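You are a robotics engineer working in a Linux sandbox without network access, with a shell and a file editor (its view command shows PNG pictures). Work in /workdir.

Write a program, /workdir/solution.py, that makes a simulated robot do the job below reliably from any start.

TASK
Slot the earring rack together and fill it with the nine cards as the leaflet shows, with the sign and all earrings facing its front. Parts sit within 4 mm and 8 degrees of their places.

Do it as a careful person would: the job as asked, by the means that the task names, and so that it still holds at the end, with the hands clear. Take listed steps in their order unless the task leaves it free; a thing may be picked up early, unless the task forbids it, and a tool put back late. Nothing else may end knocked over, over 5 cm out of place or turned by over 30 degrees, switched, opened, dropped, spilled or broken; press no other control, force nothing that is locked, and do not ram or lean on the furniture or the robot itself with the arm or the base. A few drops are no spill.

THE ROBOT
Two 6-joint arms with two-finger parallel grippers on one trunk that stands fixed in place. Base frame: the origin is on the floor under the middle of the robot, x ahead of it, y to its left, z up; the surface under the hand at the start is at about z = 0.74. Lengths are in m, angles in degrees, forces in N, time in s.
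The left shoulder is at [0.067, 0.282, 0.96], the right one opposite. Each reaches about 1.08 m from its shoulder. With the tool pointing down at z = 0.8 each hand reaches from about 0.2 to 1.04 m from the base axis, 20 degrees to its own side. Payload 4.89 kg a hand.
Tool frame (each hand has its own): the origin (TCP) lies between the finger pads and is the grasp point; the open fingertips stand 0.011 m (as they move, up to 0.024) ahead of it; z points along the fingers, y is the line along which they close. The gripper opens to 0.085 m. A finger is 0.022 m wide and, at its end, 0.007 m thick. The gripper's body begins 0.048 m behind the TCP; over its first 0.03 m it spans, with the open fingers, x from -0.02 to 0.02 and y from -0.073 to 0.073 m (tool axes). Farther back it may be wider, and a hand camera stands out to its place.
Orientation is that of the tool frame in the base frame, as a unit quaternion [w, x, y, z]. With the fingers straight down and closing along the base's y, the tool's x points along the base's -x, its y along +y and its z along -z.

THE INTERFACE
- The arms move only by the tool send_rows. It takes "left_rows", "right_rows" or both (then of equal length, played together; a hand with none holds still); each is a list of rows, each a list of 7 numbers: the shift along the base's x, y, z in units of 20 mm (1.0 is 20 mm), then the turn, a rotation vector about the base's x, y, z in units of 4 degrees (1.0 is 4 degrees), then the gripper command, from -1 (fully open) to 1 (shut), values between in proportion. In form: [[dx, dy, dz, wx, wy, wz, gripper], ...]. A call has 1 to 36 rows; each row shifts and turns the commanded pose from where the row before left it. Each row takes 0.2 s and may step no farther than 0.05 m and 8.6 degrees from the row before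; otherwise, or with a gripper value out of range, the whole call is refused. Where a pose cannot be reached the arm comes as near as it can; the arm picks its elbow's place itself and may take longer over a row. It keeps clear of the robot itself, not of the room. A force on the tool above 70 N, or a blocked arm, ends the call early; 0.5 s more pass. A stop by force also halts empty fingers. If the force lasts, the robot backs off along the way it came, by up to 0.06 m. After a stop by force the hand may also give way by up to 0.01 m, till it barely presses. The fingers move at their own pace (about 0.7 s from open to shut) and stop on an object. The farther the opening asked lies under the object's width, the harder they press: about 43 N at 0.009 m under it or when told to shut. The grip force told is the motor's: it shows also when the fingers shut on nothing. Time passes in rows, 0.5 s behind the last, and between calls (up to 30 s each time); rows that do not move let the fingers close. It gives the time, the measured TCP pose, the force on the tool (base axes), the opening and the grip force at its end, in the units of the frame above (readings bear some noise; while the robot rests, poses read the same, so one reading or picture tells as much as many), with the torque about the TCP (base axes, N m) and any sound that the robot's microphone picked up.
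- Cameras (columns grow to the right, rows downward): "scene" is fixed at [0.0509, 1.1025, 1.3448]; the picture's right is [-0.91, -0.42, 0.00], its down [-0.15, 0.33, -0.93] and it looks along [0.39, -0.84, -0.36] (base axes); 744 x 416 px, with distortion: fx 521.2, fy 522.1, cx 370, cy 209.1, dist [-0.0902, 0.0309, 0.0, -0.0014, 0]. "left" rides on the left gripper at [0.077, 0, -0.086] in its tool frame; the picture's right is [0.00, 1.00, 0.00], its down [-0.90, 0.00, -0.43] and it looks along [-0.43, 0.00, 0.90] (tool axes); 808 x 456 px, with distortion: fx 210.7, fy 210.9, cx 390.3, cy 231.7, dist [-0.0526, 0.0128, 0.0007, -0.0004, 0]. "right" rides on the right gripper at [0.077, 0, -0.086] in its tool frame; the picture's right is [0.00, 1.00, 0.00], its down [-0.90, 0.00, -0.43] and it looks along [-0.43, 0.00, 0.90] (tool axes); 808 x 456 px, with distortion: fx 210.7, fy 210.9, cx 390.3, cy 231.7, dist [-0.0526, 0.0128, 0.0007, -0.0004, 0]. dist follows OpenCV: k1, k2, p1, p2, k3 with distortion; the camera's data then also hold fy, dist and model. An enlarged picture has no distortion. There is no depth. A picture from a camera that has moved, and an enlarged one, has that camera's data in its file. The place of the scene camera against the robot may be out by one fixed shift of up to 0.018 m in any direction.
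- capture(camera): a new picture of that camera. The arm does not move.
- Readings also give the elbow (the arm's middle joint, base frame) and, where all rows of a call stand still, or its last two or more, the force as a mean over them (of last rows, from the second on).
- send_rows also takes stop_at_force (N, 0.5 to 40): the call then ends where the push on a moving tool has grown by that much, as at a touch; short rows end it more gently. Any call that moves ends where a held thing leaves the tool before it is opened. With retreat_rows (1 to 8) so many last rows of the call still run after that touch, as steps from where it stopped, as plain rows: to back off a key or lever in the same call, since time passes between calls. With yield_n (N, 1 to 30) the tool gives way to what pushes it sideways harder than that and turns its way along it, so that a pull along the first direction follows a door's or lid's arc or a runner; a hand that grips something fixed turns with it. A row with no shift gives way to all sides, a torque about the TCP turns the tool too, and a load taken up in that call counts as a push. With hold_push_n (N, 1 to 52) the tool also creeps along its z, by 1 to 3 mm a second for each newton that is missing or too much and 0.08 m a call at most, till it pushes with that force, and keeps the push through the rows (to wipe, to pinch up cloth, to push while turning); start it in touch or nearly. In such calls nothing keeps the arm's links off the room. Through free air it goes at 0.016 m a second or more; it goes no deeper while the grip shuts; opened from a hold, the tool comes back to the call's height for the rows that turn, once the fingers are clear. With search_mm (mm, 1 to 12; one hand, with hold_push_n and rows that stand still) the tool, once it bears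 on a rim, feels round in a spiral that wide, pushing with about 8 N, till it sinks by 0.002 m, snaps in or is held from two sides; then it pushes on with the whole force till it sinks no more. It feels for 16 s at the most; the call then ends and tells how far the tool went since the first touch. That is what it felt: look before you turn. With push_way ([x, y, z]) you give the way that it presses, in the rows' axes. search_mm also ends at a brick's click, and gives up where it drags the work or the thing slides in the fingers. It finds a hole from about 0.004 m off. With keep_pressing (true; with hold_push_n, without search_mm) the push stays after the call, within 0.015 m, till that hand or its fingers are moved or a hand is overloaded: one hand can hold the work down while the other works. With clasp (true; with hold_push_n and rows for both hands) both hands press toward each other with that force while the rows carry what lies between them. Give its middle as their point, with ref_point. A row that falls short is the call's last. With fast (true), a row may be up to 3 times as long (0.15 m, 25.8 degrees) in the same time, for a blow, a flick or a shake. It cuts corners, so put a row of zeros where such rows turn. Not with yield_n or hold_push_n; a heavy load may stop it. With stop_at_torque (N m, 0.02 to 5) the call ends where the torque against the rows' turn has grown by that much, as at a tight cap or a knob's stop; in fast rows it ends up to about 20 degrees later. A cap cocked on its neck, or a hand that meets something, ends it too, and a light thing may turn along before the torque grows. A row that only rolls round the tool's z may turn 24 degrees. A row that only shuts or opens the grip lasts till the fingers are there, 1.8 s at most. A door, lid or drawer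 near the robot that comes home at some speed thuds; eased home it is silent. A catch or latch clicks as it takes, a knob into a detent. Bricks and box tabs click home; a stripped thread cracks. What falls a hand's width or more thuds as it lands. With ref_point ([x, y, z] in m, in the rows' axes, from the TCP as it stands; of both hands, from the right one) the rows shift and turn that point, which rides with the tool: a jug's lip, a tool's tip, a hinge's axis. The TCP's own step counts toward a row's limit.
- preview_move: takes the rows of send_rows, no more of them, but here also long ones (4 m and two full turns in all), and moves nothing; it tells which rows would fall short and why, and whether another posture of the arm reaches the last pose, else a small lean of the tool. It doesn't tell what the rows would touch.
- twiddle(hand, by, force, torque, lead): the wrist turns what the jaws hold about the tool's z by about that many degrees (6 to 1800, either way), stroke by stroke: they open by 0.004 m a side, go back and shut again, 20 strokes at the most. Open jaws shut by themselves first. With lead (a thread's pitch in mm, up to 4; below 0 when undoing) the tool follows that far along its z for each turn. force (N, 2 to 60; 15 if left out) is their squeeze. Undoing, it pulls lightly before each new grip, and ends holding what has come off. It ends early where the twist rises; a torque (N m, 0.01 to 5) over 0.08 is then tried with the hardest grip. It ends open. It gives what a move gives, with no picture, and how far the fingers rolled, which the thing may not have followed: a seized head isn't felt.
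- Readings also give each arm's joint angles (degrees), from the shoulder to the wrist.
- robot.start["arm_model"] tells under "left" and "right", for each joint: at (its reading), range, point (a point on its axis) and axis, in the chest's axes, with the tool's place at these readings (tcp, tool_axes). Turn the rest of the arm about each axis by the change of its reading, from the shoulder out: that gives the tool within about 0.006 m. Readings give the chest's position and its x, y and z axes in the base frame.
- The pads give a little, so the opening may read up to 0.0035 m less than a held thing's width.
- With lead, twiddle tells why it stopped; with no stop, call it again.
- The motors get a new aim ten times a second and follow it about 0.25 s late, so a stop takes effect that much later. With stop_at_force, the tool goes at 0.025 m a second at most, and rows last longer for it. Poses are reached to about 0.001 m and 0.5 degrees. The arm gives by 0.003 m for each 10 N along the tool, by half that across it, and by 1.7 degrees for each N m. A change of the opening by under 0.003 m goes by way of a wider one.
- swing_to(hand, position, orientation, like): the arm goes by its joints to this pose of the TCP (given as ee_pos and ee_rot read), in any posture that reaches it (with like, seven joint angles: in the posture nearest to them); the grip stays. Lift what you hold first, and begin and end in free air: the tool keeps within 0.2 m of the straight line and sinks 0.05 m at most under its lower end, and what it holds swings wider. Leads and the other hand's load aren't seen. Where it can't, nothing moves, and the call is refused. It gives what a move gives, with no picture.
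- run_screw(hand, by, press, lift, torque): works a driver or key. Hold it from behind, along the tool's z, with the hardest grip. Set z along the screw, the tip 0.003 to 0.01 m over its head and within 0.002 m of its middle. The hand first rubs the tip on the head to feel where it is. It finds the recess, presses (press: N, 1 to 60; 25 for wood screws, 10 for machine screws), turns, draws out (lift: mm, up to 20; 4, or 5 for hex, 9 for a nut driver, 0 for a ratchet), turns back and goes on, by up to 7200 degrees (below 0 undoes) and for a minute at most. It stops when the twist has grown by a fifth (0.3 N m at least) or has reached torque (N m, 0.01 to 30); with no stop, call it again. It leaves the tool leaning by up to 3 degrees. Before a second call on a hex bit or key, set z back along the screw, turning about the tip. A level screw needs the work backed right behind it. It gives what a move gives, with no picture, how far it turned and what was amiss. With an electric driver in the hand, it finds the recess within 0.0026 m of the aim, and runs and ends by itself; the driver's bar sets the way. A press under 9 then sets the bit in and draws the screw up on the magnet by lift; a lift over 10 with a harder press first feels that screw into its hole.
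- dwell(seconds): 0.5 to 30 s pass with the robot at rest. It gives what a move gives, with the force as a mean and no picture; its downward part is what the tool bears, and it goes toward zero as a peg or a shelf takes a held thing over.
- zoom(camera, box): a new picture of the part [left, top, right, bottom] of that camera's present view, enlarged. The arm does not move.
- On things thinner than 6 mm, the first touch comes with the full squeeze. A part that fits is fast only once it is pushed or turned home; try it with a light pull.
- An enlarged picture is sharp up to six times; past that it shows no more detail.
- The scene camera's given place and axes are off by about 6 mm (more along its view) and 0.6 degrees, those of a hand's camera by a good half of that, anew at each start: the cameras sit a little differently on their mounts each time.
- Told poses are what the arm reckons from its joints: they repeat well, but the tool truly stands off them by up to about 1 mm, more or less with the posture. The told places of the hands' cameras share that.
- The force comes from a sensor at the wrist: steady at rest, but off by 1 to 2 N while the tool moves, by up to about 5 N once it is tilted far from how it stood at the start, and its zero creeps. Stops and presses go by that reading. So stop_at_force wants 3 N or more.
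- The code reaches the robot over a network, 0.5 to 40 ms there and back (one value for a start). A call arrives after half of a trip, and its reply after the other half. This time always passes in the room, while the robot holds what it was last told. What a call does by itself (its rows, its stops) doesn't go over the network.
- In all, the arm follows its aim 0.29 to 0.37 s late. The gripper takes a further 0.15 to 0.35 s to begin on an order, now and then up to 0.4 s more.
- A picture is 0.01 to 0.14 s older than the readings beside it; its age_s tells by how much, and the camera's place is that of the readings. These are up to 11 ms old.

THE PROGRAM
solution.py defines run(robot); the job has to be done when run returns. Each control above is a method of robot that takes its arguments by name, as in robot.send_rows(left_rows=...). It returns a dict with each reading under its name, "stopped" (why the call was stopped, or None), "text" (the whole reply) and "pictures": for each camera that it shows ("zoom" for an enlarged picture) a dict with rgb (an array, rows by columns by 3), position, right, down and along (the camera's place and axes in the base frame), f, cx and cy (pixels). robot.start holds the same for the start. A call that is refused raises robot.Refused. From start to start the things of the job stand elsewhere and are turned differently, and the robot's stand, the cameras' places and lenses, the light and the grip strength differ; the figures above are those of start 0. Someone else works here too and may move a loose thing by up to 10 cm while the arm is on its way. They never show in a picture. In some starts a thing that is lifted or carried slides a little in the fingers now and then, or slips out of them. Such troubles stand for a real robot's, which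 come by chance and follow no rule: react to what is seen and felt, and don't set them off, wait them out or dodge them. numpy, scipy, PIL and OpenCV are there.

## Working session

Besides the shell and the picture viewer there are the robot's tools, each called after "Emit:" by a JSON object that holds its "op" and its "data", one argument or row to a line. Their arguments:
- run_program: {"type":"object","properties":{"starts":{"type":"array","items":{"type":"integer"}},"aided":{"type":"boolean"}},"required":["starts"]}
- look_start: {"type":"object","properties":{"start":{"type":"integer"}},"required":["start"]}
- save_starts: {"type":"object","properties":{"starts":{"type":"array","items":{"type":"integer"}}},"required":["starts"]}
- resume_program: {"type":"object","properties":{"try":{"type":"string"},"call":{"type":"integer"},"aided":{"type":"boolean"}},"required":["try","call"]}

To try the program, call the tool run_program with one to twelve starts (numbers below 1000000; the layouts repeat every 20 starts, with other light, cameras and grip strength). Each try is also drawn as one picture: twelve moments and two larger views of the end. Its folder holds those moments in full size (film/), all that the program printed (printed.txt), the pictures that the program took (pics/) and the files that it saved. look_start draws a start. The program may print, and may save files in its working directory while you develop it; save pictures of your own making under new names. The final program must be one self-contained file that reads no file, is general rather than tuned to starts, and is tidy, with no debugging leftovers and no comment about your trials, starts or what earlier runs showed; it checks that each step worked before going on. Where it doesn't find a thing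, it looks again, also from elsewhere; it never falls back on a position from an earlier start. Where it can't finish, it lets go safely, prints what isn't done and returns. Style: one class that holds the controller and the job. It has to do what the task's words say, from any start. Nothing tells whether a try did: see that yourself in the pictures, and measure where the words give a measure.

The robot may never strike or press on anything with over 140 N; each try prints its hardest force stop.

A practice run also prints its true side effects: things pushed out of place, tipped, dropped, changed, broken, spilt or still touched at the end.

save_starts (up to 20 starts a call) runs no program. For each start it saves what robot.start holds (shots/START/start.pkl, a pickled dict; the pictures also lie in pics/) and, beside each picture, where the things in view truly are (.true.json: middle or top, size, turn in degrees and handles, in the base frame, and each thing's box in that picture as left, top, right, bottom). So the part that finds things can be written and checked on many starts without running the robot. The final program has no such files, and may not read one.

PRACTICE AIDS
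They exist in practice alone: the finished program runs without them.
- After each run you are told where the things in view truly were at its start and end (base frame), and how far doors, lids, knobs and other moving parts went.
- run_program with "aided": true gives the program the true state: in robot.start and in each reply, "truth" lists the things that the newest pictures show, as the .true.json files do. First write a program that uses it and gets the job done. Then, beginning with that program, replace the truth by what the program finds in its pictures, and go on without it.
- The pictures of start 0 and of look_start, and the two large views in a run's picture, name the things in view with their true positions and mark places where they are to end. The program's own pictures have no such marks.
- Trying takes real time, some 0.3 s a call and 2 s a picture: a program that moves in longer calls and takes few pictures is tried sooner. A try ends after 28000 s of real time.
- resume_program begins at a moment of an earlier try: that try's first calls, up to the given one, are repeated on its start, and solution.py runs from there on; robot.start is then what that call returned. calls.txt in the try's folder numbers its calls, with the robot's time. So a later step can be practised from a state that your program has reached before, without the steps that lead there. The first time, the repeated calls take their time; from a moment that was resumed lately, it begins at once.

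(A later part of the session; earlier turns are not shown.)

```bash
cd /workdir && wc -l src/*.py && cat src/p0_head.py
```

```text
   72 src/dbg.py
  277 src/p0_head.py
  328 src/p1_motion.py
   88 src/p2_find.py
  185 src/p3_stock.py
  158 src/p4_job.py
 1108 total
"""Slots the earring rack together and fills it with the nine cards, as its leaflet shows.

Lengths are in millimetres and angles in degrees; a pose is a 4 x 4 matrix in the robot's base frame.
Every part has its own frame: x along the rack's width, y towards its back, z up.
"""
import itertools
from types import SimpleNamespace

import cv2
import numpy as np
from scipy.optimize import least_squares
from scipy.spatial.transform import Rotation


def shift(x=0.0, y=0.0, z=0.0):
    pose = np.eye(4)
    pose[:3, 3] = x, y, z
    return pose


def turn(x=0.0, y=0.0, z=0.0):
    """The pose that turns by this rotation vector."""
    pose = np.eye(4)
    pose[:3, :3] = Rotation.from_rotvec([x, y, z], degrees=True).as_matrix()
    return pose


def to_pose(six):
    return shift(*six[:3]) @ turn(*six[3:])


def to_six(pose):
    return np.r_[pose[:3, 3], Rotation.from_matrix(pose[:3, :3]).as_rotvec(degrees=True)]


def inv(pose):
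    return np.linalg.inv(pose)


def carry(pose, points):
    return np.asarray(points, float) @ pose[:3, :3].T + pose[:3, 3]


def unit(vector):
    return vector / np.maximum(np.linalg.norm(vector, axis=-1, keepdims=True), 1e-9)


def heading(pose):
    return np.degrees(np.arctan2(pose[1, 0], pose[0, 0]))


def upright(pose):
    return shift(*pose[:3, 3]) @ turn(z=heading(pose))


def grid(xs, ys, zs):
    return np.array(list(itertools.product(xs, ys, zs)), float).reshape(-1, 3)


def rectangle(half_x, half_y, z, x=0.0, y=0.0):
    return np.array([[x + i * half_x, y + j * half_y, z] for i, j in ((-1, -1), (1, -1), (1, 1), (-1, 1))])


def rim(half_x, half_y, z):
    """Points some 20 mm apart round a rectangle."""
    xs, ys = (np.linspace(-half, half, int(half / 10) + 2) for half in (half_x, half_y))
    return np.r_[grid(xs, (-half_y, half_y), [z]), grid((-half_x, half_x), ys[1:-1], [z])]


def loft(first, second, first_cap, second_cap):
    """Edges (both ends and the normals of both faces) of the walls between two polygons."""
    ahead = np.roll(first, -1, axis=0)
    walls = unit(np.cross(ahead - first, second - first))
    edges = []
    for k, wall in enumerate(walls):
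        edges.append([first[k], ahead[k], wall, first_cap])
        edges.append([second[k], second[(k + 1) % len(walls)], wall, second_cap])
        edges.append([first[k], second[k], wall, walls[k - 1]])
    return np.array(edges, float)


def block(half_x, half_y, low, high):
    return loft(rectangle(half_x, half_y, low), rectangle(half_x, half_y, high), (0, 0, -1), (0, 0, 1))


def flat(half_x, half_y, z, x, y):
    """Edges of a rectangle on a face that looks up."""
    ends = rectangle(half_x, half_y, z, x, y)
    return np.array([[a, b, (0, 0, 1), (0, 0, 1)] for a, b in zip(ends, np.roll(ends, -1, axis=0))], float)


def slot(half_x, half_y, top, chamfer, x=0.0, y=0.0):
    """Edges of the chamfered mouth of a slot."""
    mouth = rectangle(half_x + chamfer, half_y + chamfer, top, x, y)
    throat = rectangle(half_x, half_y, top - chamfer, x, y)
    edges = loft(mouth, throat, (0, 0, 1), (0, 0, 0))
    return edges[np.arange(len(edges)) % 3 != 2]


def shape(edges, boxes):
    """A model: the edges that a picture may show, and boxes (low and high corner) that fill it."""
    low, high = np.array(boxes, float).reshape(-1, 2, 3).transpose(1, 0, 2)
    return SimpleNamespace(edges=np.concatenate([np.zeros((0, 4, 3)), *edges]), centres=(low + high) / 2,
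                           halves=np.abs(high - low) / 2, axes=np.tile(np.eye(3), (len(low), 1, 1)))


def solid(half_x, half_y, low, high):
    return shape([block(half_x, half_y, low, high)], [(-half_x, -half_y, low, half_x, half_y, high)])


def joined(members):
    """One model from pairs of a model and its pose."""
    columns = [(np.concatenate([carry(pose, model.edges[:, :2]), model.edges[:, 2:] @ pose[:3, :3].T], axis=1),
                carry(pose, model.centres), model.halves, model.axes @ pose[:3, :3].T)
               for model, pose in [(shape([], []), shift()), *members]]
    edges, centres, halves, axes = (np.concatenate(column) for column in zip(*columns))
    return SimpleNamespace(edges=edges, centres=centres, halves=halves, axes=axes)


def gap(first, second):
    """A lower bound, up to 30 mm, of the distance between two models."""
    offsets = first.centres[:, None] - second.centres
    outside = np.abs(np.einsum("jkl,ijl->ijk", second.axes, offsets)) - second.halves
    i, j = np.nonzero(outside.max(axis=2) - np.linalg.norm(first.halves, axis=1)[:, None] < 30)
    a, b = first.axes[i], second.axes[j]
    ways = unit(np.concatenate([a, b, np.cross(a[:, :, None], b[:, None]).reshape(-1, 9, 3)], axis=1))
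    extents = sum(np.einsum("pwk,pk->pw", np.abs(ways @ axes.transpose(0, 2, 1)), halves)
                  for axes, halves in ((a, first.halves[i]), (b, second.halves[j])))
    return (np.abs(np.einsum("pwk,pk->pw", ways, offsets[i, j])) - extents).max(axis=1).min(initial=30)


def corners(model):
    signs = grid((-1, 1), (-1, 1), (-1, 1))
    return (model.centres[:, None] + (signs * model.halves[:, None]) @ model.axes).reshape(-1, 3)


def fingertip(opening):
    """How far the fingertips stand ahead of the tool's origin."""
    return 11 + 13 * np.sqrt(max(1 - (opening / OPEN) ** 2, 0))


def hand_shape(opening, with_camera=True):
    half, tip = opening / 2, fingertip(opening)
    boxes = [(-39, -50, -190, 39, 50, -95), (-21, -45, -95, 21, 45, -46), (-58, -58, -300, 58, 58, -190)]
    boxes += [(30, -16, -135, 100, 16, -84)] * with_camera
    for side in (-1, 1):
        for x, inner, outer, back, front in ((11.5, -0.3, 9, tip - 15, tip), (12, -0.3, 13, tip - 42, tip - 15),
                                             (20, -3, 33, -48, tip - 37), (20, -12, 64, -95, tip - 57)):
            inside = max(half + inner, min(half - 0.3, 6))
            boxes.append((-x, side * inside, back, x, side * min(half + outer, 76), front))
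    return shape([], boxes)


def pointing(x, y, z, yaw=0.0, tilt=0.0):
    """A tool that points down, its camera on the side of -x; tilted away from that side, then turned about z."""
    return shift(x, y, z) @ turn(z=yaw) @ turn(y=180 - tilt)


def grasps(spots, yaws, tilts):
    """Tool poses with their costs, from spots (cost, and where the fingertips go), turns and tilts (cost, angle)."""
    return [(cost + more, pointing(*spot, yaw, tilt) @ shift(z=-24))
            for cost, *spot in spots for yaw in yaws for more, tilt in tilts]


def panel_shape():
    outline, boxes, front = [(-70, 0)], [], -70
    for y, floor in STEPS:
        back = min(y + 20, 50)
        outline += [(front, floor + 6), (y - 12.5, floor + 6), (y - 11.3, floor + 4.8), (y - 11.3, floor),
                    (y + 11.3, floor), (y + 11.3, floor + 4.8), (y + 12.5, floor + 6), (back, floor + 6)]
        boxes += [(front, 0, 70, floor), (front, 0, y - 11.6, floor + 5.6), (y + 11.6, 0, 70, floor + 5.6)]
        front = back
    outline += [(50, 200), (56.5, 200), (57.7, 198.8), (57.7, 178), (62.3, 178), (62.3, 198.8), (63.5, 200),
                (70, 200), (70, 0)]
    boxes += [(50, 0, 70, 178), (50, 0, 57.4, 199.6), (62.6, 0, 70, 199.6)]
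    right, left = (np.array([(x, y, z) for y, z in outline]) for x in (4.5, -4.5))
    return shape([loft(right, left, (1, 0, 0), (-1, 0, 0))], [(-4.5, a, b, 4.5, c, d) for a, b, c, d in boxes])


def notched(half_y, height, depth, slots=()):
    """A bar as wide as the rack, with a notch in its underside for each panel."""
    outline = [(-112, 0)]
    for x in PANEL_XS:
        outline += [(x - 4.8, 0), (x - 4.8, depth), (x + 4.8, depth), (x + 4.8, 0)]
    outline += [(112, 0), (112, height), (-112, height)]
    front, back = (np.array([(x, y, z) for x, z in outline], float) for y in (-half_y, half_y))
    spans = ((-112, -89.8), (-80.2, 80.2), (89.8, 112))
    boxes = [(-112, -half_y, depth, 112, half_y, height - 1.7 * bool(slots))]
    return shape([loft(front, back, (0, -1, 0), (0, 1, 0)), *slots],
                 boxes + [(a, -half_y, 0, b, half_y, depth) for a, b in spans])


TABLE = 740.0
OPEN = 85.3
PANEL_XS = (-85.0, 85.0)
STEPS = ((-48.0, 30.0), (-8.0, 60.0), (32.0, 90.0))    # middle and floor of a panel's notches
SLOT_XS = (-64.0, 0.0, 64.0)
TRAY_SLOTS = grid((-72, 0, 72), (-40, 0, 40), [0])

# The origin is the middle of the underside; the base's lies on the level of its slots' floors.
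BASE = shape([block(115, 80, -6, 12), flat(30, 4, 12.3, 0, -72)] + [slot(4.8, 70.3, 12, 1.2, x) for x in PANEL_XS],
             [(-115, -80, -6, 115, 80, 10.6)])
PANEL = panel_shape()
RAIL = notched(11, 23, 5, [slot(23.05, 0.9, 23, 1.5, x) for x in SLOT_XS])
CARD = shape([block(22.5, 0.7, 0, 64)], [(-22.5, -0.7, 0, 22.5, 0.7, 64)]
             + [(x - 5, -5.5, 16, x + 5, -0.7, 48) for x in (-10, 10)])
SIGN = notched(2, 46, 6)
TRAY = shape([block(105, 58.5, -6, 10)] + [flat(23.1, 1.1, 10, x, y) for x, y, _ in TRAY_SLOTS], [(-105, -58.5, -6, 105, 58.5, 10)])
MODELS = {"base": BASE, "panel": PANEL, "rail": RAIL, "card": CARD, "sign": SIGN, "card holder": TRAY,
          "panel holder": solid(52, 80, -6, 10), "sign holder": solid(125, 25, -6, 10),
          "leaflet": joined([(solid(215, 1, 0, 308), turn(x=-30))])}
SAG = turn(x=2)    # a card leans forward in its slot under its earrings' weight
TABLE_TOP = shape([], [(200, -900, TABLE - 40, 1400, 900, TABLE)])
CARD_DEPTH = 11.0
HOVER = 32.0    # height over its seat's mouth to which a part is carried

# For each kind of part: the jaws' opening round it, on the way to it and when letting go, how far it is
# lifted out, how deep it goes in, and the ways to hold it.
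SLIGHT_TILTS = [(abs(tilt) / 5, tilt) for tilt in (0, 10, -10, 20, -20)]
KINDS = {
    "panel": SimpleNamespace(width=9, approach=30, release=20, lift=45, depth=12, grasps=(
        grasps([(0, 0, -6, 33), (3, 0, 34, 63), (4, 0, -46, 18)], [90],
               [(abs(tilt - 15) / 8, tilt) for tilt in range(5, 60, 10)])
        + grasps([(8, 0, 60, 166)], (90, -90), [(abs(tilt) / 8, tilt) for tilt in range(-30, 31, 15)]))),
    "rail": SimpleNamespace(width=22, approach=42, release=31, lift=45, depth=6, grasps=(
        grasps([(0, 0, 0, 7), (3, 25, 0, 7), (3, -25, 0, 7)], (0, 180), SLIGHT_TILTS))),
    "card": SimpleNamespace(width=1.4, approach=17, release=11, lift=38, depth=CARD_DEPTH, grasps=(
        grasps([(0, 0, 0, 50), (1, 8, 0, 50), (1, -8, 0, 50)], (0, 180), SLIGHT_TILTS))),
    "sign": SimpleNamespace(width=4, approach=24, release=14, lift=48, depth=22, grasps=(
        grasps([(0, -10, 0, 23)], [0], SLIGHT_TILTS) + grasps([(0, 10, 0, 23)], [180], SLIGHT_TILTS))),
}

# The leaflet's steps: the parts and their places in the base's frame.
LEAFLET_STEPS = [
    ("panel", [shift(x) for x in PANEL_XS]),
    *(("rail", [shift(0, y, floor - 5), shift(0, y, floor - 5) @ turn(z=180)]) for y, floor in STEPS),
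    *((colour + " card", [shift(x, y, floor + 18 - CARD_DEPTH) for x in SLOT_XS])
      for colour, (y, floor) in zip(("black", "white", "brown"), STEPS)),
    ("sign", [shift(0, 60, 172)]),
]

# Colours as ranges of warmth, greenness and brightness (logarithms, against the table's).
TINTS = {"table": ((-0.3, 0.08), (-0.06, 0.06), (-9, 9)), "grey": ((0.08, 0.33), (-0.08, 0.05), (-0.9, 9)),
         "paper": ((0.15, 0.6), (-0.04, 0.15), (-0.6, 9)), "wood": ((0.38, 0.82), (0.03, 0.2), (-1.2, 9)),
         "brown": ((0.82, 1.4), (-0.1, 0.1), (-9, 9)), "green": ((-0.3, 0.5), (0.1, 0.6), (-9, -0.4))}

# Points of each kind of thing that show a colour (weight above 0), or do not.
PROBES = {
    "base": [("brown", 1, rim(106, 71, 12)), ("brown", -1, rim(124, 89, 12))],
    "rail": [("wood", 1, rim(106, 6, 23)), ("wood", -1, rim(122, 22, 23))],
    "panel": [("wood", 0.6, grid([0], range(-60, 61, 20), [25])), ("wood", 0.6, grid([0], [60], (90, 140, 185)))],
    "panel holder": [("wood", -1, rim(55, 88, 25)), ("grey", 0.4, rim(45, 76, 10))],
    "sign": [("green", 0.7, grid(range(-90, 91, 15), [0], [28])), ("wood", 0.5, grid(range(-105, 106, 15), [0], [46]))],
    "sign holder": [("grey", 0.5, rim(119, 19, 10)), ("table", -0.3, rim(119, 19, 10)),
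                    ("table", 0.3, rim(134, 34, 10)), ("grey", -0.5, rim(134, 34, 10))],
    "card": [],
    "card holder": [("grey", 0.7, np.r_[rim(100, 52, 10), grid((-36, 36), range(-40, 41, 20), [10])]),
                    ("table", -0.5, rim(100, 52, 10)), ("table", 0.5, rim(115, 67, 10)), ("grey", -0.5, rim(115, 67, 10))],
    "leaflet": [(tint, weight, carry(turn(x=-30), points)) for tint, weight, points in (
        ("paper", 1, grid(range(-208, 209, 26), [0], (6, 100))), ("paper", 0.3, grid((-208, 208), [0], (200, 300))),
        ("paper", -1, np.r_[grid(range(-200, 201, 40), [0], [-10]), grid((-225, 225), [0], (6, 100, 200))]))],
}

# What there is to find: how many, the height of its origin over the table, and what stands in it.
STOCK = {"base": (1, 6, None, ()), "rail": (3, 0, None, ()), "leaflet": (1, 1, None, ()),
         "panel holder": (1, 6, "panel", ((-27, 0, 0), (27, 0, 0))), "sign holder": (1, 6, "sign", ((0, 0, 0),)),
         "card holder": (1, 6, "card", TRAY_SLOTS)}

CAMERA = shift(77, 0, -86.2) @ turn(y=-25.5) @ turn(z=90)    # a hand's camera in its tool frame
SIDE = {"left": 1, "right": -1}
OTHER = {"left": "right", "right": "left"}


class Setback(Exception):
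    """A step did not work out."""
```

```bash
cd /workdir && cat src/p1_motion.py
```

```text
class RackBuilder:
    """Drives both arms: finds the parts, carries each to its place and checks that it sits there."""

    def __init__(self, robot):
        self.robot = robot
        self.now = robot.start
        self.lens = {hand: robot.start["pictures"][hand] for hand in SIDE}
        self.bias = {hand: np.zeros(3) for hand in SIDE}
        self.mount = {hand: np.eye(4) for hand in SIDE}
        self.lag = {hand: np.zeros(6) for hand in SIDE}
        self.jaws = {hand: OPEN for hand in SIDE}
        self.load = {hand: None for hand in SIDE}
        self.table_colour = {}
        self.things = []
        self.base = None
        for hand in SIDE:
            self.note_camera(hand, self.lens[hand])
        self.aim = {hand: self.tool(hand) for hand in SIDE}

    # ------------------------------------------------------------------ arms

    def tool(self, hand):
        """The measured pose of a hand, on the same footing as the told poses of its camera."""
        w, x, y, z = self.now[hand + "_ee_rot"]
        pose = shift(*(1000 * np.array(self.now[hand + "_ee_pos"]) + self.bias[hand]))
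        pose[:3, :3] = Rotation.from_quat([x, y, z, w]).as_matrix()
        return pose

    def opening(self, hand):
        return 1000 * self.now[hand + "_gripper_width"]

    @staticmethod
    def wrist(hand, position, direction):
        """For a tool pointing along direction: how far the arm stretches, and the axis of its second wrist joint."""
        centre = position - 242 * direction - [60, 420 * SIDE[hand], 960]
        azimuth = np.arctan2(centre[1], centre[0]) + SIDE[hand] * np.arcsin(134 / max(np.hypot(*centre[:2]), 135))
        outward = np.array([np.cos(azimuth), np.sin(azimuth), 0])
        axis = np.cross(direction, [-outward[1], outward[0], 0])
        joint = centre - 100 * unit(axis)
        return np.hypot(joint @ outward, joint[2]), axis

    def roll(self, hand, pose):
        """The angle of the last joint at this pose."""
        axis = self.wrist(hand, pose[:3, 3], pose[:3, 2])[1]
        return np.degrees(np.arctan2(axis @ pose[:3, 1], -axis @ pose[:3, 0]))

    def reaches(self, hand, pose, stretch=803):
        span, axis = self.wrist(hand, pose[:3, 3], pose[:3, 2])
        return 190 < span < stretch and np.linalg.norm(axis) > 0.4 and abs(self.roll(hand, pose)) < 168

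    def between(self, hand, start, end, speed):
        """Poses a row apart on a straight way that starts and ends gently and keeps the last joint in range."""
        rolls = self.roll(hand, start), self.roll(hand, end)

        def at(share):
            position = start[:3, 3] + share * (end[:3, 3] - start[:3, 3])
            z = unit(start[:3, 2] + share * (end[:3, 2] - start[:3, 2]))
            x = -unit(self.wrist(hand, position, z)[1])
            pose = shift(*position)
            pose[:3, :3] = np.c_[x, np.cross(z, x), z]
            return pose @ turn(z=rolls[0] + share * (rolls[1] - rolls[0]))

        coarse = [at(share) for share in np.linspace(0, 1, 13)]
        angle = 12 * max(np.linalg.norm(to_six(inv(a) @ b)[3:]) for a, b in zip(coarse, coarse[1:]))
        count = int(np.ceil(1.5 * max(np.linalg.norm(end[:3, 3] - start[:3, 3]) / speed, angle / 8, 0.1)))
        return [at(share * share * (3 - 2 * share)) for share in np.arange(1, count + 1) / count]

    def play(self, hand, poses, **options):
        """Sends the hand through these poses; tells whether it went all the way."""
        grip = float(np.clip(1 - 2 * self.jaws[hand] / OPEN, -1, 1))
        for first in range(0, len(poses), 36):
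            rows = []
            for pose in poses[first:first + 36]:
                last, self.aim[hand] = self.aim[hand], pose
                rows.append([*((pose - last)[:3, 3] / 20).tolist(), *(to_six(pose @ inv(last))[3:] / 4).tolist(), grip])
            self.now = self.robot.send_rows(**{hand + "_rows": rows}, **options)
            if self.now["stopped"]:
                self.aim[hand] = self.tool(hand)
                self.lag[hand] = np.zeros(6)
                return False
        self.lag[hand] += (1.0 if len(poses) > 12 else 0.5) * (to_six(inv(self.aim[hand]) @ self.tool(hand)) - self.lag[hand])
        return True

    def move(self, hand, *stations, speed=45.0, rest=2, **options):
        poses = []
        for station in stations:
            poses += self.between(hand, poses[-1] if poses else self.aim[hand], station, speed)
        return self.play(hand, poses + poses[-1:] * rest, **options)

    def set_jaws(self, hand, opening):
        self.jaws[hand] = opening
        self.play(hand, [self.aim[hand]])

    def go(self, hand, *stations, **options):
        if not self.move(hand, *stations, **options):
            raise Setback("the %s hand was stopped: %s" % (hand, self.now["stopped"]))

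    def corrected(self, hand, goal):
        """The aim that brings the measured pose to goal, as far as their difference has lasted over the last moves."""
        return goal @ to_pose(-self.lag[hand])

    # ------------------------------------------------------------------ free ways

    def obstacles(self, *ignored):
        """All that stands on the table, as pairs of a model and its pose."""
        return [(thing.model, thing.pose) for thing in self.things
                if all(thing is not other for other in (*ignored, *self.load.values()))]

    def room(self, hand, poses, outline, scenery):
        """The least clearance of a hand's outline over these poses; none where the arm cannot follow."""
        if not all(self.reaches(hand, pose, 809) for pose in poses):
            return -1
        return gap(joined([(outline, pose) for pose in poses]), scenery)

    def ascent(self, hand, pose, height):
        """Two stations up to a height: straight up while the arm is long enough, then drawn in towards the shoulder."""
        bend = pose
        while bend[2, 3] < height - 0.1 and self.reaches(hand, shift(z=10) @ bend):
            bend = shift(z=min(10, height - bend[2, 3])) @ bend
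        top = shift(z=max(height - bend[2, 3], 0)) @ bend
        inward = unit(np.array([60, 420 * SIDE[hand]]) - top[:2, 3])
        for _ in range(40):
            if not self.reaches(hand, top):
                top = shift(*(6 * inward)) @ top
        return [bend, top]

    def route(self, hand, start, goal, outline, scenery):
        """The stations of the lowest free way up, across and down again; None if there is none."""
        lowest = min(start[2, 3], goal[2, 3]) + 20
        for height in np.arange(lowest, 1200, 35):
            stations = [start, *self.ascent(hand, start, height), *self.ascent(hand, goal, height)[::-1], goal]
            legs = list(zip(stations, stations[1:], (0, 4, 18, 4, 0.5)))
            if all(self.room(hand, self.between(hand, a, b, 22), outline, scenery) > margin
                   for a, b, margin in (legs[k] for k in (2, 1, 3, 4)) if not np.allclose(a, b)):
                return [b for a, b, _ in legs if not np.allclose(a, b)]
        return None

    def outline(self, hand):
        """The hand with what it holds."""
        part = self.load[hand]
        if part is None:
            return hand_shape(self.jaws[hand])
        return joined([(hand_shape(KINDS[part.kind].width), shift()), (part.model, part.held)])

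    def scenery(self, *ignored):
        return joined([(TABLE_TOP, shift()), *self.obstacles(*ignored)])

    def keep_out(self, hand):
        """The space round a hand that the other one leaves free."""
        space = joined([(self.outline(hand), self.aim[hand])])
        space.halves += 22
        return space

    def travel(self, hand, goal):
        """Takes a hand to goal by a free way; the other hand withdraws if it is in the way."""
        other = OTHER[hand]
        for _ in range(2):
            scenery = joined([(self.scenery(), shift()), (self.keep_out(other), shift())])
            blocked = gap(joined([(self.outline(hand), goal)]), self.keep_out(other)) < 20
            stations = None if blocked else self.route(hand, self.aim[hand], goal, self.outline(hand), scenery)
            if stations is not None:
                return self.go(hand, *stations)
            if np.allclose(goal, self.parking(hand)):
                break
            self.park(other)
        raise Setback("the %s hand has no free way" % hand)

    @staticmethod
    def parking(hand):
        return pointing(380, 400 * SIDE[hand], 1080)

    def park(self, hand):
        if not np.allclose(self.aim[hand], self.parking(hand)):
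            self.travel(hand, self.parking(hand))

    # ------------------------------------------------------------------ cameras

    @staticmethod
    def camera_pose(picture):
        pose = shift(*(1000 * np.asarray(picture["position"])))
        axes = np.c_[picture["right"], picture["down"], picture["along"]]
        pose[:3, :3] = Rotation.from_matrix(axes).as_matrix()
        return pose

    def note_camera(self, hand, picture):
        self.bias[hand] += (self.camera_pose(picture) @ inv(CAMERA) - self.tool(hand))[:3, 3]

    def picture(self, hand, points=None, margin=8):
        """An enlarged picture of the hand's camera that takes in these points, or all that the hand leaves free."""
        lens = self.lens[hand]
        height, width = lens["rgb"].shape[:2]
        low, high = np.array([0.11 * width, 0]), np.array([0.86 * width, 0.75 * height])
        if points is not None:
            seen = carry(inv(self.tool(hand) @ CAMERA @ self.mount[hand]), points)
            seen[:, 2] = np.maximum(seen[:, 2], 0.3 * np.linalg.norm(seen[:, :2], axis=1) + 1)
            matrix = np.array([[lens["f"], 0, lens["cx"]], [0, lens["fy"], lens["cy"]], [0, 0, 1]])
            pixels = cv2.projectPoints(seen, np.zeros(3), np.zeros(3), matrix, lens["dist"])[0][:, 0]
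            low = np.clip(pixels.min(axis=0) - margin, 0, [width - 20, height - 20])
            high = np.clip(pixels.max(axis=0) + margin, low + 20, [width, height])
        size = np.array([width, height]) * max(*((high - low) / [width, height]), 1 / 6)
        low = np.clip((low + high - size) / 2, 0, [width, height] - size)
        zoomed = self.robot.zoom(camera=hand, box=[int(v) for v in (*low, *(low + size))])["pictures"]["zoom"]
        self.note_camera(hand, zoomed)
        return self.prepared(hand, zoomed, {side: (self.tool(side), self.opening(side)) for side in SIDE})

    def prepared(self, hand, picture, hands):
        smooth = cv2.GaussianBlur(np.sqrt(picture["rgb"].astype(np.float32) + 8), (0, 0), 0.8)
        slopes = [cv2.Sobel(smooth, cv2.CV_32F, *order, scale=0.125) for order in ((1, 0), (0, 1))]
        told = self.camera_pose(picture)
        outlines = joined([(hand_shape(opening, side != hand), tool) for side, (tool, opening) in hands.items()])
        outlines.halves += [0.7, 0, 1.5]
        return SimpleNamespace(hand=hand, rgb=picture["rgb"], slopes=slopes, f=picture["f"], told=told, hands=outlines,
                               tools={side: tool for side, (tool, _) in hands.items()},
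                               centre=np.array([picture["cx"], picture["cy"]]),
                               grain=max(float(np.median(np.linalg.norm(slopes[0], axis=2))), 0.015))

    def eye(self, view):
        return view.told @ self.mount[view.hand]

    def project(self, view, points):
        """Pixels and depths of points."""
        seen = carry(inv(self.eye(view)), points)
        return view.centre + view.f * seen[..., :2] / np.maximum(seen[..., 2:], 1.0), seen[..., 2]

    def in_sight(self, view, points, screens=()):
        """Which points lie in the picture with neither a hand nor one of the screens (model, pose) before them."""
        pixels, depths = self.project(view, points)
        clear = (depths > 20) & np.all((pixels > 4) & (pixels < np.array(view.rgb.shape[1::-1]) - 5), axis=1)
        eye, boxes = self.eye(view)[:3, 3], joined([(view.hands, shift()), *screens])
        eyes = np.einsum("bkl,bl->bk", boxes.axes, eye - boxes.centres)
        rays = ((points[clear] - eye) @ boxes.axes.reshape(-1, 3).T).reshape(-1, len(eyes), 3) + 1e-9
        first, second = (0.1 - boxes.halves - eyes) / rays, (boxes.halves - 0.1 - eyes) / rays
        enter, leave = np.minimum(first, second).max(axis=2), np.maximum(first, second).min(axis=2)
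        clear[clear] = ~np.any((enter < leave) & (enter < 1) & (leave > 0), axis=1)
        return clear

    # ------------------------------------------------------------------ fitting models to pictures

    def edge_samples(self, view, model, pose, frame, screens, span):
        """Along the visible edges: the edge strength across each, and how a move of frame shifts it (pixels)."""
        ends = carry(pose, model.edges[:, :2])
        eye = self.eye(view)[:3, 3]
        facing = np.einsum("ikj,ij->ik", model.edges[:, 2:] @ pose[:3, :3].T, unit(eye - ends.mean(axis=1)))
        ends = ends[facing.max(axis=1) > 0.02]
        ways = ends[:, 1] - ends[:, 0]
        rays = ends.mean(axis=1) - eye
        lengths = view.f * np.linalg.norm(np.cross(ways, unit(rays)), axis=1) / np.linalg.norm(rays, axis=1)
        counts = np.where(lengths < 5, 0, np.clip(np.sqrt(lengths * 0.9), 1, 60)).astype(int)
        edge = np.repeat(np.arange(len(ends)), counts)
        shares = (np.arange(len(edge)) - np.repeat(np.cumsum(counts) - counts, counts) + 1) / (counts[edge] + 1)
        points = ends[edge, 0] + shares[:, None] * ways[edge]
        clear = self.in_sight(view, points, [(model, pose), *screens])
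        points, ways = points[clear], unit(ways[edge[clear]])
        if not len(points):
            return np.zeros((0, 2 * span + 1)), np.zeros((0, 6))
        pixels = self.project(view, points)[0]
        along = unit(self.project(view, points + 0.1 * ways)[0] - pixels)
        across = along[:, ::-1] * [-1, 1]
        moves = [*frame[:3, :3].T, *(np.radians(np.cross(axis, points - frame[:3, 3])) for axis in frame[:3, :3].T)]
        rates = np.stack([np.sum((self.project(view, points + 0.01 * move)[0] - pixels) * across, axis=1) / 0.01
                          for move in moves], axis=1)
        line = pixels[:, None] + np.arange(-span, span + 1)[:, None] * across[:, None]
        slope_u, slope_v = (sum(cv2.remap(slope, (line + k * along[:, None]).astype(np.float32), None, cv2.INTER_LINEAR)
                                for k in (-2, 0, 2)) / 3 for slope in view.slopes)
        normal, tangent = (np.linalg.norm(slope_u * way[:, 0, None, None] + slope_v * way[:, 1, None, None], axis=2)
                           for way in (across, along))
        return np.maximum(normal - 0.7 * tangent, 0) / view.grain, rates

    def sweep(self, views, model, pose, frame, screens, ranges):
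        """The move of frame, within these ranges of its six freedoms, that lays the model best on the pictures' edges."""
        free = np.flatnonzero(ranges)
        ranges = np.asarray(ranges, float)[free]
        trials = np.array(list(itertools.product(np.linspace(-1, 1, {1: 61, 2: 41}.get(len(free), 25)), repeat=len(free))))
        scores = np.zeros(len(trials))
        for view in views:
            rates = self.edge_samples(view, model, pose, frame, screens, 1)[1][:, free] * ranges
            if not len(rates):
                continue
            widest = np.abs(rates).sum(axis=1)
            span = int(min(widest.max(), 250)) + 2
            strength = self.edge_samples(view, model, pose, frame, screens, span)[0]
            blur = max(float(np.median(widest)) / 30, 0.7)
            peak = cv2.dilate(strength, np.ones((1, 2 * int(blur) + 1))) >= cv2.dilate(strength, np.ones((1, 2 * int(blur) + 3)))
            evidence = cv2.dilate(strength / (strength + 5), np.ones((1, 2 * int(blur) + 1))) * peak
            evidence = cv2.GaussianBlur(evidence, (2 * int(3 * blur) + 1, 1), blur).astype(np.float32)
            for chunk in range(0, len(rates), 200):
                places = np.clip(np.rint(rates[chunk:chunk + 200] @ trials.T).astype(int) + span, 0, 2 * span)
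                scores += np.take_along_axis(evidence[chunk:chunk + 200], places, axis=1).sum(axis=0)
        best = np.zeros(6)
        best[free] = trials[np.argmax(scores * (1 - 0.01 * np.sum(trials ** 2, axis=1)))] * ranges
        return best

    def fit(self, views, model, pose, spread, search=None, screens=(), frame=None):
        """Fits a model to pictures. Spread and search are in the six freedoms of frame (by default the model's)."""
        frame = pose if frame is None else frame
        local, moved = inv(frame) @ pose, np.zeros(6)
        if search is not None:
            for share in (1.0, 0.2):
                moved += self.sweep(views, model, frame @ to_pose(moved) @ local, frame @ to_pose(moved), screens,
                                    share * np.array(search))
        prior = 1 / np.square(spread)
        for window in (2.5, 2.0, 1.5, 1.2, 1.0, 1.0):
            now = frame @ to_pose(moved)
            samples = [self.edge_samples(view, model, now @ local, now, screens, 7) for view in views]
            strength, rates = (np.concatenate(column) for column in zip(*samples))
            middle, offsets = strength[:, 1:-1], np.arange(-6, 7)
            peaks = (middle > strength[:, :-2]) & (middle >= strength[:, 2:]) & (middle > 2)
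            merit = peaks * middle / (middle + 5) * np.exp(-0.5 * (offsets / (1.5 * window)) ** 2)
            rows, best = np.arange(len(merit)), merit.argmax(axis=1)
            before, top, after = (strength[rows, best + k] for k in range(3))
            gaps = offsets[best] + 0.5 * (after - before) / np.maximum(2 * top - before - after, 1e-6)
            trust = peaks[rows, best] * top / (top + 5)
            step = np.zeros(6)
            for _ in range(4):
                weights = trust / (1 + ((gaps - rates @ step) / (0.6 * window)) ** 2) ** 2 / 0.7 ** 2
                information = rates.T @ (weights[:, None] * rates)
                step = np.linalg.solve(information + np.diag(prior), rates.T @ (weights * gaps) - prior * moved)
            moved = to_six(to_pose(moved) @ to_pose(step))
        matched = (trust > 0.35) & (np.abs(gaps - rates @ step) < 1.3)
        return SimpleNamespace(pose=frame @ to_pose(moved) @ local, moved=moved, information=information,
                               match=matched.sum() / max(len(matched), 12),
                               doubt=np.sqrt(np.diag(np.linalg.inv(information + np.diag(prior)))))

    def fit_warily(self, views, model, pose, spread, search, screens, frame=None):
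        """Like fit, but it takes a pose that the search finds only if that is clearly better than the nearest one."""
        near, far = (self.fit(views, model, pose, spread, ranges, screens, frame) for ranges in (None, search))
        return far if far.match > near.match + 0.07 else near
```

```bash
cd /workdir && cat src/p2_find.py src/p3_stock.py
```

```text
    # ------------------------------------------------------------------ finding things by their colours

    @staticmethod
    def colours(view):
        """Warmth, greenness and brightness of every pixel."""
        red, green, blue = np.log(cv2.GaussianBlur(view.rgb.astype(np.float32), (0, 0), 0.7) + 6).transpose(2, 0, 1)
        return np.dstack([red - blue, green - (red + blue) / 2, green])

    def colours_at(self, views, points, screens=()):
        """The colours, against the table's, that these points show in these pictures."""
        found = []
        for view in views:
            columns, rows = np.rint(self.project(view, points[self.in_sight(view, points, screens)])[0]).astype(int).T
            found.append(self.colours(view)[rows, columns] - self.table_colour[view.hand])
        return np.concatenate(found)

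    def note_table(self, views):
        """Takes the table's colour from the cooler half of what one hand's pictures show of it."""
        hand = views[0].hand
        self.table_colour[hand] = np.zeros(3, np.float32)
        found = self.colours_at(views, grid(range(400, 900, 10), range(-400, 300, 10), [TABLE]))
        self.table_colour[hand] = np.median(found[found[:, 0] < np.percentile(found[:, 0], 70)], axis=0)

    def tint_images(self, view, tints):
        """How well each pixel fits each colour, and last where the hand leaves the view free."""
        height, width = view.rgb.shape[:2]
        pixels = np.dstack(np.meshgrid(np.linspace(0, width, width // 6), np.linspace(0, height, height // 6)))
        rays = np.dstack([(pixels - view.centre) / view.f, np.ones(pixels.shape[:2])])
        free = self.in_sight(view, carry(self.eye(view), 300 * rays.reshape(-1, 3)), self.loads(view))
        free = cv2.resize(free.reshape(rays.shape[:2]).astype(np.float32), (width, height))
        colours = self.colours(view) - self.table_colour[view.hand]
        images = []
        for tint in tints:
            low, high = np.array(TINTS[tint], np.float32).T
            inside = np.minimum(colours - low, high - colours) / np.float32([0.1, 0.04, 0.3])
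            images.append(np.clip(inside.min(axis=2) + 0.5, 0, 1) * free)
        return [*images, free]

    def candidates(self, views, thing, centre, radius, yaws, count):
        """The likeliest poses of a thing with all that stands in it, within a square on the table, by their colours."""
        cell, group = 4.0, self.group(thing)
        rest = shift(z=thing.pose[2, 3]) @ inv(upright(thing.pose)) @ thing.pose
        probes = [(tint, weight / sum(other.kind == member.kind for other in group),
                   carry(rest @ inv(thing.pose) @ member.pose, points))
                  for member in group for tint, weight, points in PROBES[member.kind] if member is thing or weight > 0]
        border = int(max(np.linalg.norm(points[:, :2], axis=1).max() for _, _, points in probes) / cell) + 2
        size = 2 * int(radius / cell) + 1
        corner = np.array(centre[:2]) - cell * (size // 2)
        tints = sorted({tint for tint, _, _ in probes})
        images = [self.tint_images(view, tints) for view in views]
        maps = {}
        for z in {round(z) for _, _, points in probes for z in points[:, 2]}:
            plane = np.array([[cell, 0, corner[0] - cell * border], [0, cell, corner[1] - cell * border], [0, 0, z], [0, 0, 1]])
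            total = 0
            for view, layers in zip(views, images):
                warp = np.array([[view.f, 0, view.centre[0]], [0, view.f, view.centre[1]], [0, 0, 1]]) @ (inv(self.eye(view)) @ plane)[:3]
                cells = np.arange(size + 2 * border)
                ahead = warp[2, 0] * cells + warp[2, 1] * cells[:, None] + warp[2, 2] > 30
                total += ahead * np.float32([cv2.warpPerspective(layer, warp, ahead.shape, flags=cv2.INTER_LINEAR | cv2.WARP_INVERSE_MAP)
                                             for layer in layers])
            maps[z] = dict(zip(tints, total[:-1] / (total[-1] + 0.1)))
        best, best_yaw = np.full((size, size), -9, np.float32), np.zeros((size, size))
        for yaw in yaws:
            score = np.zeros((size, size), np.float32)
            for tint, weight, points in probes:
                for x, y, z in carry(turn(z=yaw), points):
                    column, row = border + round(x / cell), border + round(y / cell)
                    score += weight / len(points) * maps[round(z)][tint][row:row + size, column:column + size]
            best_yaw[score > best] = yaw
            best = np.maximum(best, score)
        places = corner + cell * np.dstack(np.meshgrid(np.arange(size), np.arange(size)))
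        extent = np.abs(carry(rest, corners(thing.model))[:, :2]).max(axis=0)
        found = []
        while len(found) < count and best.max() > 0.4:
            peak = np.unravel_index(best.argmax(), best.shape)
            pose = shift(*places[peak]) @ turn(z=best_yaw[peak])
            found.append(pose @ rest)
            offsets = np.abs((places - places[peak]) @ pose[:2, :2])
            alike = np.abs((best_yaw - best_yaw[peak] + 90) % 180 - 90) < 20
            best[np.all(offsets < extent + 8, axis=2) | alike & np.all(offsets < 2 * extent, axis=2)] = -9
        return found

    def search(self, views, thing, centre, radius, yaws, count=1):
        """Up to count poses for a thing: found by its colours, and borne out by its edges."""
        fits = [self.fit(views, self.group_model(thing), pose, (6, 6, 0.3, 0.05, 0.05, 3), (9, 9, 0, 0, 0, 5), frame=upright(pose))
                for pose in self.candidates(views, thing, centre, radius, yaws, count + 1)]
        return [fit.pose for fit in sorted(fits, key=lambda fit: -fit.match)[:count] if fit.match > 0.46]

    # ------------------------------------------------------------------ what is on the table

    def add(self, kind, pose, host=None):
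        thing = SimpleNamespace(kind=kind, name=kind, model=MODELS[kind], pose=pose, host=host, held=None)
        self.things.append(thing)
        return thing

    def group(self, thing):
        """A thing with all that stands in it."""
        return [thing, *(other for other in self.things if other.host is thing)]

    def group_model(self, thing):
        return joined([(member.model, inv(thing.pose) @ member.pose) for member in self.group(thing)])

    def shift_group(self, thing, pose):
        motion = pose @ inv(thing.pose)
        for member in self.group(thing):
            member.pose = motion @ member.pose

    def loads(self, view):
        """What the hands hold in this picture, as pairs of a model and its pose."""
        return [(part.model, view.tools[hand] @ part.held) for hand, part in self.load.items() if part is not None]

    def refit(self, views, thing, spread, search=None):
        """Brings the pose of a thing, and of all that stands in it, up to date; tells whether it was seen."""
        screens = self.obstacles(*self.group(thing)) + self.loads(views[0])
        fit = self.fit(views, self.group_model(thing), thing.pose, spread, search, screens)
        if fit.match > 0.45:
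            self.shift_group(thing, fit.pose)
        return fit.match > 0.45

    def survey(self, stations):
        """Pictures from well above the table, by each hand from its own side."""
        views = []
        for hand, side in SIDE.items():
            for x, y, yaw, tilt in stations:
                self.travel(hand, pointing(x, side * y, 1080, side * yaw, tilt))
                views.append(self.picture(hand))
            self.park(hand)
        return views

    @staticmethod
    def looking(target, yaw, tilt, distance):
        """The pose of a hand whose camera looks at a point from this side and this far."""
        pose = pointing(0, 0, 0, yaw, tilt)
        return shift(*(target - distance * (pose @ turn(y=-19))[:3, 2] - (pose @ CAMERA)[:3, 3])) @ pose

    def vantage(self, hand, target, yaw, tilt, distance):
        """Brings the hand's camera to look at a point from this side, or tells that it cannot."""
        for scale in (1.0, 1.15, 1.3, 1.5):
            goal = self.looking(target, yaw, tilt, scale * distance)
            if self.reaches(hand, goal) and self.room(hand, [goal], self.outline(hand), self.scenery()) > 20:
                self.travel(hand, goal)
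                return True
        return False

    def take_stock(self):
        """Finds everything on the table, looking from more places as long as something is missing."""
        views = self.survey([(540, 250, 0, 0), (780, 250, 0, 5), (650, 100, 90, 0)])
        for hand in SIDE:
            self.note_table([view for view in views if view.hand == hand])
        missing = {}
        for kind, (count, height, part, places) in STOCK.items():
            missing[kind] = [self.add(kind, shift(z=TABLE + height)) for _ in range(count)]
            for place in places:
                self.add(part, shift(z=TABLE + height) @ shift(*place), missing[kind][0])
        for stations in ([], [(430, 120, 0, 0), (660, 60, 0, 10)], [(620, 330, -60, 0), (760, 150, 50, 5)]):
            views += self.survey(stations) if missing else []
            for kind, things in list(missing.items()):
                yaws = range(0, 360 if kind in ("panel holder", "leaflet") else 180, 3)
                poses = self.search(views, things[0], (700, -30), 520, yaws, len(things))
                if len(poses) == len(things):
                    for thing, pose in zip(missing.pop(kind), poses):
                        self.shift_group(thing, pose)
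        if set(missing) - {"leaflet"}:
            raise Setback("not found: " + ", ".join(missing))
        self.base = self.things[0]
        self.base.pose = self.front_first(views, self.base.pose)
        for hand in SIDE:
            self.calibrate(hand)
        for thing in self.things:
            if thing.host is None and thing.kind not in ("base", "leaflet"):
                self.refit(views, thing, (6, 6, 0.3, 0.05, 0.05, 3), (6, 6, 0, 0, 0, 3))
        self.read_sign()
        self.read_cards()

    def find_again(self, hand, thing):
        """Looks from above, and from more and more sides, for a thing that has been moved."""
        views, centre, yaw = [], thing.pose[:3, 3], heading(thing.pose)
        others = [other for other in self.things if other is not thing and other.kind == thing.kind and other.host is None]
        for swing in (0, 60, -60, 120, -120):
            if not self.vantage(hand, centre, swing - SIDE[hand] * 15, 0 if swing else 10, 400):
                continue
            views.append(self.picture(hand, centre + rectangle(230, 230, 0)))
            poses = self.search(views, thing, centre, 140, yaw + np.arange(-60, 61, 3), 1 + len(others))
            poses = [pose for pose in poses if all(np.linalg.norm((pose - other.pose)[:3, 3]) > 20 for other in others)]
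            if poses:
                return self.shift_group(thing, min(poses, key=lambda pose: np.linalg.norm(pose[:3, 3] - centre)))
        raise Setback("the %s was not found again" % thing.name)

    def front_first(self, views, pose):
        """The base's pose, turned so that its brass plate lies at the front."""
        strip = grid(range(-24, 25, 4), [-72], [12])
        plain = np.median(self.colours_at(views, carry(pose, strip + [0, 40, 0])), axis=0)
        poses = [pose, pose @ turn(z=180)]
        contrasts = [np.linalg.norm((self.colours_at(views, carry(p, np.r_[strip - [0, 2, 0], strip + [0, 2, 0]])) - plain)
                                    * [1, 3, 1], axis=1).mean() for p in poses]
        return poses[int(np.argmax(contrasts))]

    def calibrate(self, hand):
        """Finds how the hand's camera sits on its mount, from pictures of the base taken from several sides."""
        for _ in range(3):
            views = []
            for yaw, tilt in ((0, 0), (0, -25), (90, -25), (90, 5), (-90, 5), (-90, -25), (0, 25), (45, 10), (-45, 10)):
                if len(views) < 6 and self.vantage(hand, self.base.pose[:3, 3], SIDE[hand] * yaw, tilt, 320):
                    views.append(self.picture(hand, carry(self.base.pose, corners(BASE)), 12))
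            agreeing = [self.solve_mount(hand, views, search) for search in ((11, 11, 14, 0, 0, 0), (4, 4, 4, 0, 0, 0), None)]
            if agreeing[-1] >= max(len(views) - 1, 4):
                return
            self.find_again(hand, self.base)
        raise Setback("the camera of the %s hand could not be calibrated" % hand)

    def solve_mount(self, hand, views, search):
        """Sets the camera's mount and the base's pose so that these pictures agree; tells how many of them do."""
        sightings = []
        for view in views:
            fit = self.fit([view], BASE, self.base.pose, (8, 8, 8, 1, 1, 3), search, self.obstacles(self.base))
            scatter = 4 * np.linalg.inv(fit.information + 1e-3 * np.eye(6)) + np.diag([0.4] * 3 + [0.04] * 3) ** 2
            if fit.match > 0.5:
                sightings.append((view.told, inv(self.eye(view)) @ fit.pose, np.linalg.cholesky(np.linalg.inv(scatter)).T))

        def base_at(x):
            return shift(x[6], x[7], TABLE + 6 + x[8]) @ turn(z=x[9])

        def residuals(x):
            misses = [weight @ to_six(inv(told @ to_pose(x[:6]) @ seen) @ base_at(x)) for told, seen, weight in sightings]
            return np.concatenate([x[:3] / 5, x[3:6] / 0.35, x[8:9], *misses])

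        if len(sightings) < 3:
            return 0
        start = np.r_[to_six(self.mount[hand]), self.base.pose[:2, 3], 0, heading(self.base.pose)]
        solution = least_squares(residuals, start, loss="soft_l1", f_scale=1.5)
        self.mount[hand], self.base.pose = to_pose(solution.x[:6]), base_at(solution.x)
        return int(np.sum(np.abs(solution.fun[7:]).reshape(-1, 6).max(axis=1) < 4))

    def face_view(self, thing, tilt, distance):
        """A picture of a holder with its parts from the side nearer to the robot, which becomes its front."""
        if thing.pose[:2, 1] @ thing.pose[:2, 3] < 0:
            for member in self.group(thing):
                member.pose = member.pose @ turn(z=180)
        for swing in (0, 20, -20):
            for hand in sorted(SIDE, key=lambda hand: -SIDE[hand] * thing.pose[1, 3]):
                if self.vantage(hand, thing.pose[:3, 3] + [0, 0, 30], heading(thing.pose) + 90 + swing, tilt, distance):
                    view = self.picture(hand, carry(thing.pose, corners(self.group_model(thing))))
                    if self.refit([view], thing, (4, 4, 0.3, 0.05, 0.05, 2), (6, 6, 0, 0, 0, 3)):
                        return view
                    self.find_again(hand, thing)
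                    break
        raise Setback("the %s could not be seen" % thing.name)

    def read_sign(self):
        """Tells the sign's green front from its plain back."""
        sign = next(thing for thing in self.things if thing.kind == "sign")
        view = self.face_view(sign.host, 25, 260)
        face = self.colours_at([view], carry(sign.pose, grid(range(-88, 89, 8), [-2], (20, 30, 40))))
        if np.median(face[:, 0] - 2 * face[:, 1]) > 0.1:
            sign.pose = sign.pose @ turn(z=180)

    def read_cards(self):
        """Tells the cards' colours, and on which side their earrings hang."""
        cards = [thing for thing in self.things if thing.kind == "card"]
        view = self.face_view(cards[0].host, 14, 240)
        plain = []
        for card in cards:
            plain.append(np.median(self.colours_at([view], carry(card.pose, grid(range(-18, 19, 3), [-1], (52, 55, 58)))), axis=0))
            drops = self.colours_at([view], carry(card.pose, grid((-11, -10, -9, 9, 10, 11), [-4], range(24, 32))))
            if np.percentile(np.linalg.norm((drops - plain[-1]) * [1, 2, 0], axis=1), 70) < 0.4:
                card.pose = card.pose @ turn(z=180)
            card.pose = card.pose @ SAG
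        self.refit([view], cards[0].host, (3, 3, 0.3, 0.05, 0.05, 1), (3, 3, 0, 0, 0, 0))
        order = sorted(range(9), key=lambda k: plain[k][2] + plain[k][0])
        order[3:] = sorted(order[3:], key=lambda k: plain[k][0])
        for rank, k in enumerate(order):
            cards[k].name = ("black", "white", "brown")[rank // 3] + " card"
```

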